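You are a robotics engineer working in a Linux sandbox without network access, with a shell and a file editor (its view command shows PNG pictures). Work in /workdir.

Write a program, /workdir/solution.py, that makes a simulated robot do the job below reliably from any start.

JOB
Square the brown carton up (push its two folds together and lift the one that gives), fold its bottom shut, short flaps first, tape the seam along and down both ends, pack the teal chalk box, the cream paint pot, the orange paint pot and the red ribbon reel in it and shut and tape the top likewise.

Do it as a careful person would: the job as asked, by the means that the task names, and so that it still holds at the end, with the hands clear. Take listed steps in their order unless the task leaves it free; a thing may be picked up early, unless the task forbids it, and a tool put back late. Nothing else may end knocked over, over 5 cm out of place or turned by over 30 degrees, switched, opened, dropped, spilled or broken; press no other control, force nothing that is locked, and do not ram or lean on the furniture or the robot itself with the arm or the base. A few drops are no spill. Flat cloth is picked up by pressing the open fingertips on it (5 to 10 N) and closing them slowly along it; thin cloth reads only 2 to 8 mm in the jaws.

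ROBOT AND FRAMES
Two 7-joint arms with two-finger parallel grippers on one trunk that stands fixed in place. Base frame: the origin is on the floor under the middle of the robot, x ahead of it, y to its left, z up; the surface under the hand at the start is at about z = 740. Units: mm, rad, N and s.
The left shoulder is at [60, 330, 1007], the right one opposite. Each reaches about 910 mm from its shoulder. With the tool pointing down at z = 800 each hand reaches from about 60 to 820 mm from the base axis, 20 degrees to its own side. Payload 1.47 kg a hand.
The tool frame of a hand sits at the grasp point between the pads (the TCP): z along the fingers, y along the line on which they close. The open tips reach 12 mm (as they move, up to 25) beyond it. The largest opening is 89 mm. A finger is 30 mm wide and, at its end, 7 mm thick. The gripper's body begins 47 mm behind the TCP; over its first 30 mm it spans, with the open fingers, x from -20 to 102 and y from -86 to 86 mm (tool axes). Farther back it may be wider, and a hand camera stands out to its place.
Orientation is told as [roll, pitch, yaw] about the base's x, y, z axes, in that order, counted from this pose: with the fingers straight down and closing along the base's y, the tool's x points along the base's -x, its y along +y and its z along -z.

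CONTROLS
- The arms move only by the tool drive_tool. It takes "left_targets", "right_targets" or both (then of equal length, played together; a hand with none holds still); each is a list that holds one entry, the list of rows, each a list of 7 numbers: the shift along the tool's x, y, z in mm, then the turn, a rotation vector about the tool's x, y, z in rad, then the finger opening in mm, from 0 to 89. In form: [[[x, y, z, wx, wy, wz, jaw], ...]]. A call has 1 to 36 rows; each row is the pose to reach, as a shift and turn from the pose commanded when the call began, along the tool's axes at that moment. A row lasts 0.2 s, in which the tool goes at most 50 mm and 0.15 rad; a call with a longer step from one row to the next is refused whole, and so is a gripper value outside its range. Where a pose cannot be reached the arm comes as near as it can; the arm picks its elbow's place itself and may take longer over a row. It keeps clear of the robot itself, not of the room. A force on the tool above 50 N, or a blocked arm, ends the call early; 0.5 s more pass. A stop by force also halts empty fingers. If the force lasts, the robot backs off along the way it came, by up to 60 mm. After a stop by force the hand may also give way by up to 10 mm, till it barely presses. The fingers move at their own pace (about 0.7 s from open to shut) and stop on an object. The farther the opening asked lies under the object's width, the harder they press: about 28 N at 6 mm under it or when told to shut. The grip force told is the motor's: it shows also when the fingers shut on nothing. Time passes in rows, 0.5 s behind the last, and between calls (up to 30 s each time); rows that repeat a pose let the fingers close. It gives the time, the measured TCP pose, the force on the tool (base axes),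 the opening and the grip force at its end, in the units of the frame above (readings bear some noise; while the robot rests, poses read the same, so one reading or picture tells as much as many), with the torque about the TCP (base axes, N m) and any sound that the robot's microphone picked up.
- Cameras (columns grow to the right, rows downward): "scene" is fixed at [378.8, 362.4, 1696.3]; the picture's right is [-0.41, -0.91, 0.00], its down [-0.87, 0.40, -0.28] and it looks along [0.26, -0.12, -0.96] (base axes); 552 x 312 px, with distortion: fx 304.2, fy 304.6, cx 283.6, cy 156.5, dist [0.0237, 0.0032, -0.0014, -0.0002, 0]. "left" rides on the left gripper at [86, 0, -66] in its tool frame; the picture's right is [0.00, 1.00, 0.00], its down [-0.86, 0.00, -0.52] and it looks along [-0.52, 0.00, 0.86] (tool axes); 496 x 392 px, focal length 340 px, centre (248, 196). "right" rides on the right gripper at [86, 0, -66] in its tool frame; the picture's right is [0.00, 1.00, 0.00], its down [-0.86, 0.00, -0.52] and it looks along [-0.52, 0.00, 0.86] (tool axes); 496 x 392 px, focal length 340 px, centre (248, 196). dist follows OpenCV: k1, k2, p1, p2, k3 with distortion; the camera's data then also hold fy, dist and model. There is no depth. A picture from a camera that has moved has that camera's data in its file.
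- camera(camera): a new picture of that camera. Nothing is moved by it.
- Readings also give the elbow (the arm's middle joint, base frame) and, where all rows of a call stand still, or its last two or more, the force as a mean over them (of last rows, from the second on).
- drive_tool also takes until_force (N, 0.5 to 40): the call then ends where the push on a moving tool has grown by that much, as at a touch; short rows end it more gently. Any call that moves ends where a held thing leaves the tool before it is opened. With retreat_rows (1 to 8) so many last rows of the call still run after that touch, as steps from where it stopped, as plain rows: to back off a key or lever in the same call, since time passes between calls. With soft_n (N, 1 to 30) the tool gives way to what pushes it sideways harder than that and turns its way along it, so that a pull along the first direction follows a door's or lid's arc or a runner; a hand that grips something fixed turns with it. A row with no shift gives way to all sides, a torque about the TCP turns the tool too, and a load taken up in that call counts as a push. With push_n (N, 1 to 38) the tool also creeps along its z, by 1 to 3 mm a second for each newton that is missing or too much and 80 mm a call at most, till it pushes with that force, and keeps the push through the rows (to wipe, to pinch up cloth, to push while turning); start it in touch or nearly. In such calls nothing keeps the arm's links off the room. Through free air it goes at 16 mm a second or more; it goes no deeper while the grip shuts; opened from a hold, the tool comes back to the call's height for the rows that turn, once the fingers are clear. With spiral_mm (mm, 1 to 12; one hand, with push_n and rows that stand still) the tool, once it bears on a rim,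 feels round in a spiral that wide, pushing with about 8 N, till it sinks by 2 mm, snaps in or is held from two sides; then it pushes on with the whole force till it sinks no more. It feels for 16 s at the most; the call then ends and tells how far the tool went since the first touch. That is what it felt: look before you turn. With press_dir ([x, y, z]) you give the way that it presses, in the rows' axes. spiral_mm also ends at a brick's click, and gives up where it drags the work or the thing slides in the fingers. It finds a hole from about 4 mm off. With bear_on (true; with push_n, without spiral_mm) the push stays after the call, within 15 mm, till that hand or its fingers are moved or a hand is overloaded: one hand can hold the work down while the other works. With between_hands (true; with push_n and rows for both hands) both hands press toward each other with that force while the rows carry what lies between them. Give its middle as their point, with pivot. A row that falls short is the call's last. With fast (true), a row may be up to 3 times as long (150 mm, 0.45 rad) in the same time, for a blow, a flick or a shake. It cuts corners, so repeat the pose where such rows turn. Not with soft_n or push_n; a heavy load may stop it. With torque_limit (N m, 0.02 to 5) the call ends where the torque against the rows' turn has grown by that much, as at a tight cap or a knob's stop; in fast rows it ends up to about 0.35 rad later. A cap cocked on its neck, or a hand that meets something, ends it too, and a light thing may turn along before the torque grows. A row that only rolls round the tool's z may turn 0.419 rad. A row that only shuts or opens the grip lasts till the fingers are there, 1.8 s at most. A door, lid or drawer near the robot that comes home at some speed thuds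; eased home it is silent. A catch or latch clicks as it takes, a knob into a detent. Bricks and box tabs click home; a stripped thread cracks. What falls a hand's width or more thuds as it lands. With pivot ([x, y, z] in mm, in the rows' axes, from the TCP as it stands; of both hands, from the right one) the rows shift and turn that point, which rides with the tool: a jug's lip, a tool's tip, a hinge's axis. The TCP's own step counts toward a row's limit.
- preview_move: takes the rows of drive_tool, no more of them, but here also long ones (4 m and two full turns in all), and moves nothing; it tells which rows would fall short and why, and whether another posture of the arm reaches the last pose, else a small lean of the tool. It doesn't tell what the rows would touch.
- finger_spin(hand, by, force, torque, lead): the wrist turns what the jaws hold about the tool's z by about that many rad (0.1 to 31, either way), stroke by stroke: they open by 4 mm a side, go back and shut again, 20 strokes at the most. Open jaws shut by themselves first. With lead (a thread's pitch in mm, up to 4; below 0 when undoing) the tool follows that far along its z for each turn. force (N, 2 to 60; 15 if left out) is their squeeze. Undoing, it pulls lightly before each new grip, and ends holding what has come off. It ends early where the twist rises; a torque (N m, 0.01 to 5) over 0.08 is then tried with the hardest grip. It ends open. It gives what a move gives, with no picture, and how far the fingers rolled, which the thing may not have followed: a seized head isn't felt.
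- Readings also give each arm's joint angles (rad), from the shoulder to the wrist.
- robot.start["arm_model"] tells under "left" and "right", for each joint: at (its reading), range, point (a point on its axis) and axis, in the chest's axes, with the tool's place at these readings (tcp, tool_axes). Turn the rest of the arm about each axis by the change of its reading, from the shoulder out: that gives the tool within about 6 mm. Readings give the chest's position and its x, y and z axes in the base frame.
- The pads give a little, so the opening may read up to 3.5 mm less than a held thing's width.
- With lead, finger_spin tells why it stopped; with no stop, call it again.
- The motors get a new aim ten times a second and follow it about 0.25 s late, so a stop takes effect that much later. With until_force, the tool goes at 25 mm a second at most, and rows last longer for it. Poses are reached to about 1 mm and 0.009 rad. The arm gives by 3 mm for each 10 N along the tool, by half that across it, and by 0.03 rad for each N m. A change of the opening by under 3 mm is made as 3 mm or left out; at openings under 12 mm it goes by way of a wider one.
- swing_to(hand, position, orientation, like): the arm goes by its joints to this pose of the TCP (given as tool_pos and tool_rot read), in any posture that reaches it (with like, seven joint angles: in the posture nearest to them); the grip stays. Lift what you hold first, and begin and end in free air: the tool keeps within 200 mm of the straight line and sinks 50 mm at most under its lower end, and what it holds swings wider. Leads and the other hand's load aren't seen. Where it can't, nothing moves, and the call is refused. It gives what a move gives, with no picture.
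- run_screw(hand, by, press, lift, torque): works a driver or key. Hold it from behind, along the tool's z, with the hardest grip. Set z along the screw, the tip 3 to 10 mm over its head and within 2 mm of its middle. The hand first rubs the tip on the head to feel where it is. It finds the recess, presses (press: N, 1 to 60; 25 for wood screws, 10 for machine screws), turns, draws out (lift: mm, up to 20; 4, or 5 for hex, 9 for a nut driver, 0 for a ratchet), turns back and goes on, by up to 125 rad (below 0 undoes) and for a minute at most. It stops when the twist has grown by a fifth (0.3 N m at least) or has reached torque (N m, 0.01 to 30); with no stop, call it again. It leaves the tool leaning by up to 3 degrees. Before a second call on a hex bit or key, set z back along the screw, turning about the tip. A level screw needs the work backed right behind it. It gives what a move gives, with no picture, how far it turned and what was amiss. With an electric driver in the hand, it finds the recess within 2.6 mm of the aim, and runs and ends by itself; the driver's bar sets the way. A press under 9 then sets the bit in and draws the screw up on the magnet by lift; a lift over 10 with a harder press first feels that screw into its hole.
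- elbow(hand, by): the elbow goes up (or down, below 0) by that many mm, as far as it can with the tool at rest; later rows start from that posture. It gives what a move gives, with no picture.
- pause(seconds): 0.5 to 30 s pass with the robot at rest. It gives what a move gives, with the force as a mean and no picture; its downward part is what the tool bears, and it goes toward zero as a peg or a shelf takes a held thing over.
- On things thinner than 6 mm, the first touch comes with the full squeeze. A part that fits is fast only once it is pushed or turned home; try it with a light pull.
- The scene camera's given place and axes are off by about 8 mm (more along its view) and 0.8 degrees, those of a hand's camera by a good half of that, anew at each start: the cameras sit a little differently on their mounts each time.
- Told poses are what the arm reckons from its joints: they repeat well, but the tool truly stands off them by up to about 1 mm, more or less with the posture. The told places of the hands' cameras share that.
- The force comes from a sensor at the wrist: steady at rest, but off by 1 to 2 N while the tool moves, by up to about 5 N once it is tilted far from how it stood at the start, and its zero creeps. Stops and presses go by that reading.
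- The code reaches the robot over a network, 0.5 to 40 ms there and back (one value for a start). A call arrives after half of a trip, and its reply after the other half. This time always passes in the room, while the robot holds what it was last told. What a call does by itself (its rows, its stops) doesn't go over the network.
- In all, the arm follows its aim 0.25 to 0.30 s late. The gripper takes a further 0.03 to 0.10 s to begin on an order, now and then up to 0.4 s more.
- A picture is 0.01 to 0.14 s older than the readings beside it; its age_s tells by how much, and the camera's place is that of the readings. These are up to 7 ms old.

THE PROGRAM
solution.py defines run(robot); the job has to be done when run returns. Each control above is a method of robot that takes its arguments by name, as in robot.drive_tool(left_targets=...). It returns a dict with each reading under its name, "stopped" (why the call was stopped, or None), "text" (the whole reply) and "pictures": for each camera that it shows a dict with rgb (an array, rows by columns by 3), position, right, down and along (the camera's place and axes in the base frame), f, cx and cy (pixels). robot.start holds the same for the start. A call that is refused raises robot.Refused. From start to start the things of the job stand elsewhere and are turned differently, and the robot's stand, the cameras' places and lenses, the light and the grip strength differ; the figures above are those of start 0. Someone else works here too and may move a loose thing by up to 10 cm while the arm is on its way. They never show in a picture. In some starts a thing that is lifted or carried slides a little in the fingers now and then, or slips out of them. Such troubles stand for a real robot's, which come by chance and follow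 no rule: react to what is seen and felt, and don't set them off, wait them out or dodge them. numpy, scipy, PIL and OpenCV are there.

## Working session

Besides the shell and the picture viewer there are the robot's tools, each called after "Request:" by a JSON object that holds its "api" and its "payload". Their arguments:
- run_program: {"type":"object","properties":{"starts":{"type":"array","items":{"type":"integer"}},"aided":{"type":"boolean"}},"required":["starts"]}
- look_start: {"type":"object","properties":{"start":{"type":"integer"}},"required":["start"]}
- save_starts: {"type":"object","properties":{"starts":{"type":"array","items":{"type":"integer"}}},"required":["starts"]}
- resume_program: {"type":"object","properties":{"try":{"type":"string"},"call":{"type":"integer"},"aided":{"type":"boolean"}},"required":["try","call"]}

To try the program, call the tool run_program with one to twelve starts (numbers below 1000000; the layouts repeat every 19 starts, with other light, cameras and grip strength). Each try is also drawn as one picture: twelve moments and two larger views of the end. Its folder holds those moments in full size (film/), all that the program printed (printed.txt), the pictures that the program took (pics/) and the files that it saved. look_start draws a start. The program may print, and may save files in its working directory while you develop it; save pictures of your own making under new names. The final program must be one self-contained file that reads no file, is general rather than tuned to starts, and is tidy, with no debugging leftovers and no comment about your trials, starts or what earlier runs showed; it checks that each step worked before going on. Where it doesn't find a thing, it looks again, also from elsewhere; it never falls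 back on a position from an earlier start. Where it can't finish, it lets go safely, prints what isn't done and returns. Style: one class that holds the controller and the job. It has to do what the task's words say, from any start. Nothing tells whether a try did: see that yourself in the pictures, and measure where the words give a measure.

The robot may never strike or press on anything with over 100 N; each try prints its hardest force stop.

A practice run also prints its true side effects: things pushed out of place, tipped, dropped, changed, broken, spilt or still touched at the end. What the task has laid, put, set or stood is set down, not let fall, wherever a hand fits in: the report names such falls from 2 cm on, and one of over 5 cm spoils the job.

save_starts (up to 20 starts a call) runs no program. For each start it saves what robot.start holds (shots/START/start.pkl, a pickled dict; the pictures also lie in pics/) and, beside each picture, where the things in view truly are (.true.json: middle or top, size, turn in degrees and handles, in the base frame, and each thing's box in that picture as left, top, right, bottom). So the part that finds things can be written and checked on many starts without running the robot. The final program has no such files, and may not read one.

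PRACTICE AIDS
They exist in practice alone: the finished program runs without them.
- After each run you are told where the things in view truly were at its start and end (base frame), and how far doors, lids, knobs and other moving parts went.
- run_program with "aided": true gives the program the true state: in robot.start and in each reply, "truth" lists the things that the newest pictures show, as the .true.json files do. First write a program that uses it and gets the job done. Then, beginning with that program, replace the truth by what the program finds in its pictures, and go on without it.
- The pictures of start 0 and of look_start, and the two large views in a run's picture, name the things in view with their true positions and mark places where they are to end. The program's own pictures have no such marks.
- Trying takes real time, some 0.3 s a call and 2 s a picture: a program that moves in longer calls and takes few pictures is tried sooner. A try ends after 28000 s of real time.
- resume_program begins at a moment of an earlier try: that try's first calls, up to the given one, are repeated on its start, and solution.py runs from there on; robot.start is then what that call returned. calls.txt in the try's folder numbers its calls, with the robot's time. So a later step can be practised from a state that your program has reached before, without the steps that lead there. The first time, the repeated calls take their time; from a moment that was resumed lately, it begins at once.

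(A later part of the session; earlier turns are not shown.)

View /workdir/pics/m.png

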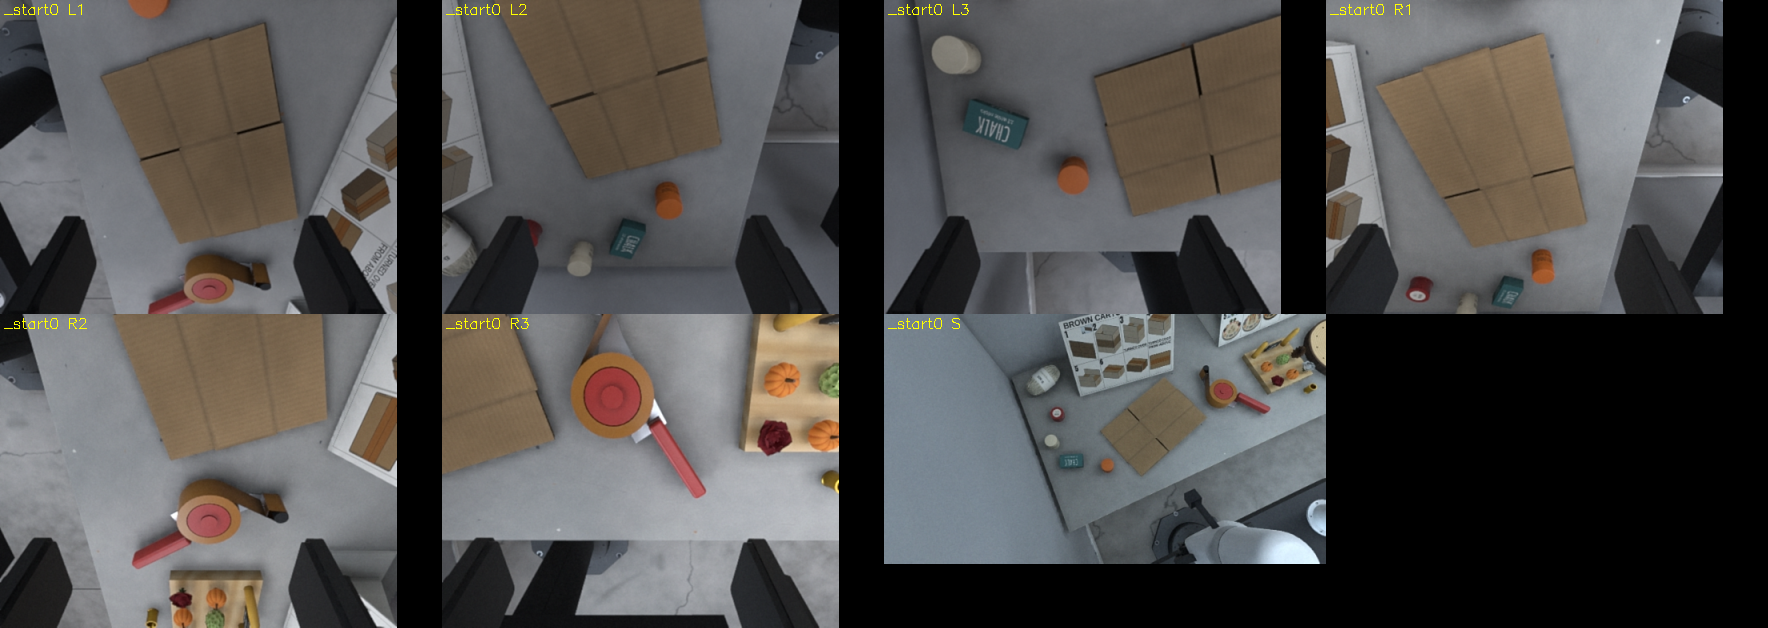

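```bash
cd /workdir; ls . src dev; cat src/a_head.py src/b_motion.py dev/hook.py dev/c1.py
```

```text
.:
__pycache__
dev
pics
runs
shots
solution.py
src
start0

dev:
base.py
c1.py
e1.py
e10.py
e11.py
e12.py
e13.py
e14.py
e15.py
e16.py
e17.py
e18.py
e19.py
e2.py
e20.py
e21.py
e22.py
e23.py
e24.py
e25.py
e26.py
e27.py
e3.py
e4.py
e5.py
e6.py
e7.py
e8.py
e9.py
hook.py
lg.sh
mk.sh
mont.py
mv.sh
pk.py
shut.py
vis.py

src:
a_head.py
b_motion.py
"""Squares up a flat carton, tapes its bottom, packs four things in it and tapes its top.

Lengths are in mm and angles in degrees. A pose is (position, rotation matrix); a way point is
(position, rotation matrix, jaw opening). A place on the table is (x, y, yaw).
"""
import itertools
import math

import cv2
import numpy as np
from scipy.optimize import least_squares
from scipy.spatial.transform import Rotation

X, Y, Z = np.eye(3)
HANDS = ('left', 'right')
TOOL_DOWN = np.diag([-1.0, 1.0, -1.0])
TABLE = 740.0


def vec(*values):
    return np.array(values, float)


def unit(v):
    return np.asarray(v, float) / np.linalg.norm(v)


def sin(angle):
    return math.sin(math.radians(angle))


def cos(angle):
    return math.cos(math.radians(angle))


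def wrap(angle):
    return (angle + 180) % 360 - 180


def heading(v):
    return math.degrees(math.atan2(v[1], v[0]))


def along(yaw):
    return vec(cos(yaw), sin(yaw), 0)


def turn(axis, angle):
    return Rotation.from_rotvec(unit(axis) * math.radians(angle)).as_matrix()


def rotation_between(a, b):
    """Rotation vector, in a's axes, that takes orientation a to b."""
    return Rotation.from_matrix(a.T @ b).as_rotvec()


def frame(z, x):
    """The orientation with this z axis and its x axis as near to x as can be."""
    z = unit(z)
    x = unit(x - z * np.dot(x, z))
    return np.column_stack([x, np.cross(z, x), z])


def axes(place, height=0.0):
    """The point at this height over a place on the table, and the place's two level axes."""
    return vec(place[0], place[1], TABLE + height), along(place[2]), along(place[2] + 90)


def tip_reach(opening):
    """How far the fingertips reach beyond the TCP."""
    return math.sqrt(55 ** 2 - (opening / 2 - 9) ** 2) - 29.9


def tool(yaw, lean=0.0):
    """Fingers down and the camera towards yaw; with a lean the fingers point to the camera's side."""
    return frame(-Z * cos(lean) + along(yaw) * sin(lean), along(yaw))


def swing_of(direction):
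    """The shortest rotation that takes straight down to this direction."""
    axis = np.cross(-Z, direction)
    if np.linalg.norm(axis) < 1e-9:
        return np.eye(3)
    return turn(axis, math.degrees(math.acos(np.clip(-direction[2], -1, 1))))


class CartonJob:
    """The controller of both arms, what they see, and the steps of the job."""

    def __init__(self, robot):
        self.robot = robot
        self.now = robot.start
        self.heard = []
        self.aim = {}
        self.jaw = {hand: min(89.0, robot.start[hand + '_width']) for hand in HANDS}
        self.chain = {hand: self.read_chain(robot.start['arm_model'][hand]) for hand in HANDS}
        self.mount = {camera: np.zeros(6) for camera in HANDS + ('scene',)}
        self.grey = {}
        self.places = {}
        self.sync()

    # Readings

    def pose(self, hand):
        rotation = Rotation.from_euler('xyz', self.now[hand + '_tool_rot']).as_matrix()
        return vec(*self.now[hand + '_tool_pos']), rotation @ TOOL_DOWN

    def force(self, hand):
        return vec(*self.now[hand + '_ft_force'])

    def width(self, hand):
        return self.now[hand + '_width']

    def joints(self, hand):
        return vec(*self.now[hand + '_joint angles'])

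    def sync(self, hands=HANDS):
        for hand in hands:
            self.aim[hand] = self.pose(hand)

    def note(self, reply):
        self.now = reply
        if reply.get('heard'):
            self.heard.append(reply['heard'])
        return reply

    # The arms' kinematics and the room that they take

    def read_chain(self, model):
        chest = vec(*self.now['chest position'])
        axis = np.array([unit(a) for a in model['axis']])
        cross = [np.cross(np.eye(3), a) for a in axis]
        return dict(at=vec(*model['at']), range=np.array(model['range']).T, axis=axis, cross=cross,
                    cross2=[k @ k for k in cross], point=np.array(model['point']) + chest,
                    tcp=vec(*model['tcp']) + chest,
                    rotation=Rotation.from_matrix(np.array(model['tool_axes']).T).as_matrix())

    def forward(self, hand, q):
        """The tool's pose, and each joint's point and axis, at these joint angles."""
        chain = self.chain[hand]
        rotation, shift = np.eye(3), np.zeros(3)
        points, directions = np.empty((7, 3)), np.empty((7, 3))
        for i, angle in enumerate(q - chain['at']):
            points[i] = rotation @ chain['point'][i] + shift
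            directions[i] = rotation @ chain['axis'][i]
            rotation = rotation + rotation @ (math.sin(angle) * chain['cross'][i]
                                              + (1 - math.cos(angle)) * chain['cross2'][i])
            shift = points[i] - rotation @ chain['point'][i]
        return rotation @ chain['tcp'] + shift, rotation @ chain['rotation'], points, directions

    def inverse(self, hand, position, rotation):
        """Joint angles with the elbow up for this pose, or None if there are none."""
        low, high = self.chain[hand]['range']
        sense = self.chain[hand]['axis'][0][2]
        bearing = heading(position - rotation[:, 2] * 247 - self.chain[hand]['point'][0])
        roll = self.twist(hand, position, rotation) - bearing
        q = vec(math.radians(bearing) * sense, 0.1, 0, 1.8, 0, 1.2, -math.radians(roll) * sense)
        for _ in range(40):
            at, facing, points, directions = self.forward(hand, q)
            error = np.r_[(position - at) / 300, facing @ rotation_between(facing, rotation)]
            if np.linalg.norm(error) < 2e-3:
                return q
            jacobian = np.vstack([np.cross(directions, at - points).T / 300, directions.T])
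            eased = jacobian.T * vec(1, 1, 0.15, 1, 1, 1, 1)[:, None]
            step = eased @ np.linalg.solve(jacobian @ eased + 1e-3 * np.eye(6), error)
            q = np.clip(q + step * min(1, 0.4 / np.abs(step).max()), low + 0.04, high - 0.04)
        return None

    def twist(self, hand, position, rotation):
        """The camera's yaw, counted so that the last joint needn't pass its limit."""
        yaw = heading((swing_of(rotation[:, 2]).T @ rotation)[:, 0])
        bearing = heading(position - rotation[:, 2] * 247 - self.chain[hand]['point'][0])
        return bearing + wrap(yaw - bearing)

    @staticmethod
    def hand_balls(position, rotation, opening):
        """Balls (x, y, z, radius) that make up a hand with its camera and wrist."""
        tip, half = tip_reach(opening), opening / 2
        balls = [(0, 0, -122, 40), (-30, 0, -103, 27), (89, 0, -80, 21), (55, 0, -92, 14),
                 (0, 0, -170, 42), (0, 0, -215, 43), (0, 0, -262, 45)]
        for side in (-1, 1):
            balls += [(x, side * (half + 3), tip - 6, 6) for x in (-9, 9)]
            balls += [(0, side * (half + 9), tip - 32, 15), (0, side * (44 + 0.7 * half), -50, 13),
                      (0, side * 15, -80, 37)]
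        balls = np.array(balls, float)
        balls[:, :3] = balls[:, :3] @ rotation.T + position
        return balls

    def arm_balls(self, hand, q):
        """Balls that make up the elbow and the forearm, which bows to the outer side."""
        _, _, points, directions = self.forward(hand, q)
        elbow, wrist = points[3], points[5]
        bow = directions[5] * (72 if hand == 'left' else -72)
        balls = [(*(elbow + directions[3] * side), 52) for side in (-40, 40)]
        balls += [(*(elbow + (wrist - elbow) * part), 48) for part in (0.25, 0.45, 1)]
        balls += [(*(wrist + bow), 42), (*(wrist + bow + (elbow - wrist) * 0.25), 36)]
        return np.array(balls)

    @staticmethod
    def gap(balls, blocks):
        """Least gap between balls and upright blocks (x, y, yaw, half length, half width, rounding, top)."""
        blocks = np.array(blocks, float)
        dx, dy = (balls[:, None, i] - blocks[:, i] for i in (0, 1))
        c, s = np.cos(np.radians(blocks[:, 2])), np.sin(np.radians(blocks[:, 2]))
        a, b = np.abs(dx * c + dy * s) - blocks[:, 3], np.abs(dy * c - dx * s) - blocks[:, 4]
        level = np.hypot(np.maximum(a, 0), np.maximum(b, 0)) + np.minimum(np.maximum(a, b), 0) - blocks[:, 5]
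        up = balls[:, None, 2] - blocks[:, 6]
        outside = np.hypot(np.maximum(level, 0), np.maximum(up, 0))
        return float((outside + np.minimum(np.maximum(level, up), 0) - balls[:, None, 3]).min())

    # Moving

    def play(self, paths, **options):
        """Drives the hands through their rows; False if the robot stopped or fell short."""
        count = max(len(path) for path in paths.values())
        paths = {hand: path + path[-1:] * (count - len(path)) for hand, path in paths.items()}
        for first in range(0, count, 36):
            targets = {}
            for hand, path in paths.items():
                origin, basis = self.aim[hand]
                targets[hand + '_targets'] = [[
                    [float(value) for value in (*(basis.T @ (p - origin)), *rotation_between(basis, r), jaw)]
                    for p, r, jaw in path[first:first + 36]]]
            reply = self.note(self.robot.drive_tool(**targets, **options))
            for hand, path in paths.items():
                position, rotation, self.jaw[hand] = path[first:first + 36][-1]
                self.aim[hand] = (position, rotation)
            if reply['stopped']:
                self.sync()
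                return False
            short = [hand for hand in paths if hand + ' hand out of reach' in reply['text'] and self.is_off(hand)]
            if short:
                self.sync(short)
                return False
        return True

    def is_off(self, hand):
        """Whether the tool stands farther from its aim than its load explains."""
        position, rotation = self.pose(hand)
        load = np.linalg.norm(self.force(hand))
        return (np.linalg.norm(position - self.aim[hand][0]) > 2 + 0.8 * load
                or np.linalg.norm(rotation_between(rotation, self.aim[hand][1])) > 0.015 + 0.008 * load)

    def way(self, hand, way=None):
        """A way point, completed from the hand's present aim."""
        present = (*self.aim[hand], self.jaw[hand])
        way = tuple(way or ()) + (None,) * 3
        return tuple(old if new is None else new for old, new in zip(present, way))

    @staticmethod
    def rows_for(a, b, step, spin):
        return max(1, math.ceil(max(np.linalg.norm(b[0] - a[0]) / step,
                                    np.linalg.norm(rotation_between(a[1], b[1])) / spin)))

    @staticmethod
    def between(a, b, count):
        spin = rotation_between(a[1], b[1])
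        return [(a[0] + (b[0] - a[0]) * part, a[1] @ Rotation.from_rotvec(spin * part).as_matrix(), b[2])
                for part in np.arange(1, count + 1) / count]

    def move(self, hand, *ways, step=30, spin=0.1, rest=0, **options):
        """Straight lines through the way points; step and spin are the most that a row may go."""
        path = [self.way(hand)]
        for way in ways:
            way = self.way(hand, way)
            path += self.between(path[-1], way, self.rows_for(path[-1], way, step, spin))
        return self.play({hand: path[1:] + path[-1:] * rest}, **options)

    def move_both(self, *pairs, step=30, spin=0.1, rest=0, **options):
        """As move, with a (left, right) pair of way points that are reached together."""
        paths = {hand: [self.way(hand)] for hand in HANDS}
        for pair in pairs:
            ends = {hand: self.way(hand, way) for hand, way in zip(HANDS, pair)}
            count = max(self.rows_for(paths[hand][-1], ends[hand], step, spin) for hand in HANDS)
            for hand in HANDS:
                paths[hand] += self.between(paths[hand][-1], ends[hand], count)
        return self.play({hand: path[1:] + path[-1:] * rest for hand, path in paths.items()}, **options)

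    def shift(self, hand, by, **options):
        return self.move(hand, (self.aim[hand][0] + by,), **options)

    def grip(self, hand, opening):
        return self.move(hand, (None, None, opening), rest=1)

    def flight(self, hand, goal, height, pace):
        """Rows that rise to a height, cross over and come down to the goal, easing in and out."""
        start, goal = self.way(hand), self.way(hand, goal)
        twists = [self.twist(hand, *start[:2]), self.twist(hand, *goal[:2])]
        sense = self.chain[hand]['axis'][0][2]
        q = self.joints(hand)
        if abs(q[6]) > 2.2:
            twists[0] += 360 * round((math.degrees((q[0] - q[6]) * sense) - twists[0]) / 360)
        high = [vec(*way[0][:2], max(way[0][2], height)) for way in (start, goal)]

        def crossing(part):
            facing = unit(start[1][:, 2] * (1 - part) + goal[1][:, 2] * part)
            return (high[0] + (high[1] - high[0]) * part,
                    swing_of(facing) @ tool(twists[0] + (twists[1] - twists[0]) * part), goal[2])

        course = self.between(start, (high[0], *start[1:]), 20)
        course += [crossing(part) for part in np.arange(1, 61) / 60]
        course += self.between((high[1], *goal[1:]), goal, 20)
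        course.insert(0, start)
        cost = np.cumsum([0] + [max(np.linalg.norm(b[0] - a[0]) / 45,
                                    np.linalg.norm(rotation_between(a[1], b[1])) / 0.135, 1e-6)
                                for a, b in zip(course, course[1:])]) / pace
        speeds = np.ones(math.ceil(cost[-1]) + 3)
        for stop in range(0, 200, 36):
            for offset, speed in ((0, 0.3), (-1, 0.3), (1, 0.7), (-2, 0.7)):
                if 0 <= stop + offset < len(speeds):
                    speeds[stop + offset] = speed
        speeds = np.r_[speeds, np.ones(len(speeds) // 18), 0.7, 0.3]
        rows = []
        for at in np.interp(np.cumsum(speeds) / speeds.sum() * cost[-1], cost, np.arange(len(cost))):
            i = min(int(at), len(course) - 2)
            a, b = course[i], course[i + 1]
            spin = Rotation.from_rotvec(rotation_between(a[1], b[1]) * (at - i)).as_matrix()
            rows.append((a[0] + (b[0] - a[0]) * (at - i), a[1] @ spin, b[2]))
        return rows

    def fly(self, height=0.0, pace=1.0, **goals):
        """Takes one hand or both through free air to their goals."""
        return self.play({hand: self.flight(hand, goal, height, pace) for hand, goal in goals.items()})


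import builtins, pickle, time, sys
np.set_printoptions(precision=1, suppress=True, linewidth=200)
def log(*a):
    with open('log.txt', 'a') as f: builtins.print(*a, file=f)
class Dev(CartonJob):
    def __init__(s, robot):
        s.n = 0; s.truth = {}; s.lt = []; s.np = 0
        s.keep(robot.start)
        super().__init__(robot)
    def keep(s, rep):
        if not s.aided: return
        s.lt = rep.get('truth') or []
        for t in s.lt: s.truth[t['name']] = t
    aided = True
    def note(s, rep):
        s.n += 1; s.keep(rep)
        for k in rep:
            if 'leant' in k or 'struck' in k or 'touch' in k: log('  #%d >>' % s.n, k, str(rep[k])[:100])
        if rep.get('stopped') and 'as much as was asked' not in rep['stopped']: log('  #%d STOP' % s.n, sys._getframe(3).f_code.co_name, rep['stopped'][:90])
        for l in rep['text'].split('\n'):
            if 'out of reach' in l: log('  #%d SHORT' % s.n, sys._getframe(3).f_code.co_name, l[:5], l[l.find('row'):][:130])
        return super().note(rep)
    def save(s, camera, name):
        rep = s.robot.camera(camera=camera); s.n += 1; s.keep(rep); p = rep['pictures'][camera]
        pickle.dump((dict(p), s.lt, {k: v for k, v in s.now.items() if k.startswith(('left', 'right'))}), open('v_%s.pkl' % name, 'wb'))
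        return p
def run(robot):
    j = Dev(robot); pickle.dump({k:v for k,v in robot.start.items() if k!='pictures'},open('start.pkl','wb'))
    parkL=(vec(250,200,1100),tool(0),89); parkR=(vec(250,-230,1100),tool(0),89)
    j.fly(right=parkR); j.fly(left=parkL); log(j.joints('left'),j.joints('right'))
    j.save('scene','S')
    t=j.truth['brown carton']; c=vec(*t['centre'])+along(t['yaw'])*75; c[2]=0
    x=min(c[0],600)
    j.fly(left=(vec(x,c[1]+150,1080),tool(90)),right=(vec(x,c[1]-170,1080),tool(-90))); j.save('left','L1'); j.save('right','R1'); log(j.joints('left'),j.joints('right'))
    j.fly(left=(vec(x,c[1]+10,1080),tool(-90)),right=(vec(x-30,c[1]-330,1080),tool(0,15))); j.save('left','L2'); j.save('right','R3')
    j.fly(left=(vec(x+20,c[1]+230,1080),tool(0,15)),right=(vec(x,c[1]-80,1080),tool(90))); j.save('left','L3'); j.save('right','R2')
    pickle.dump(j.truth,open('truth.pkl','wb'))
```

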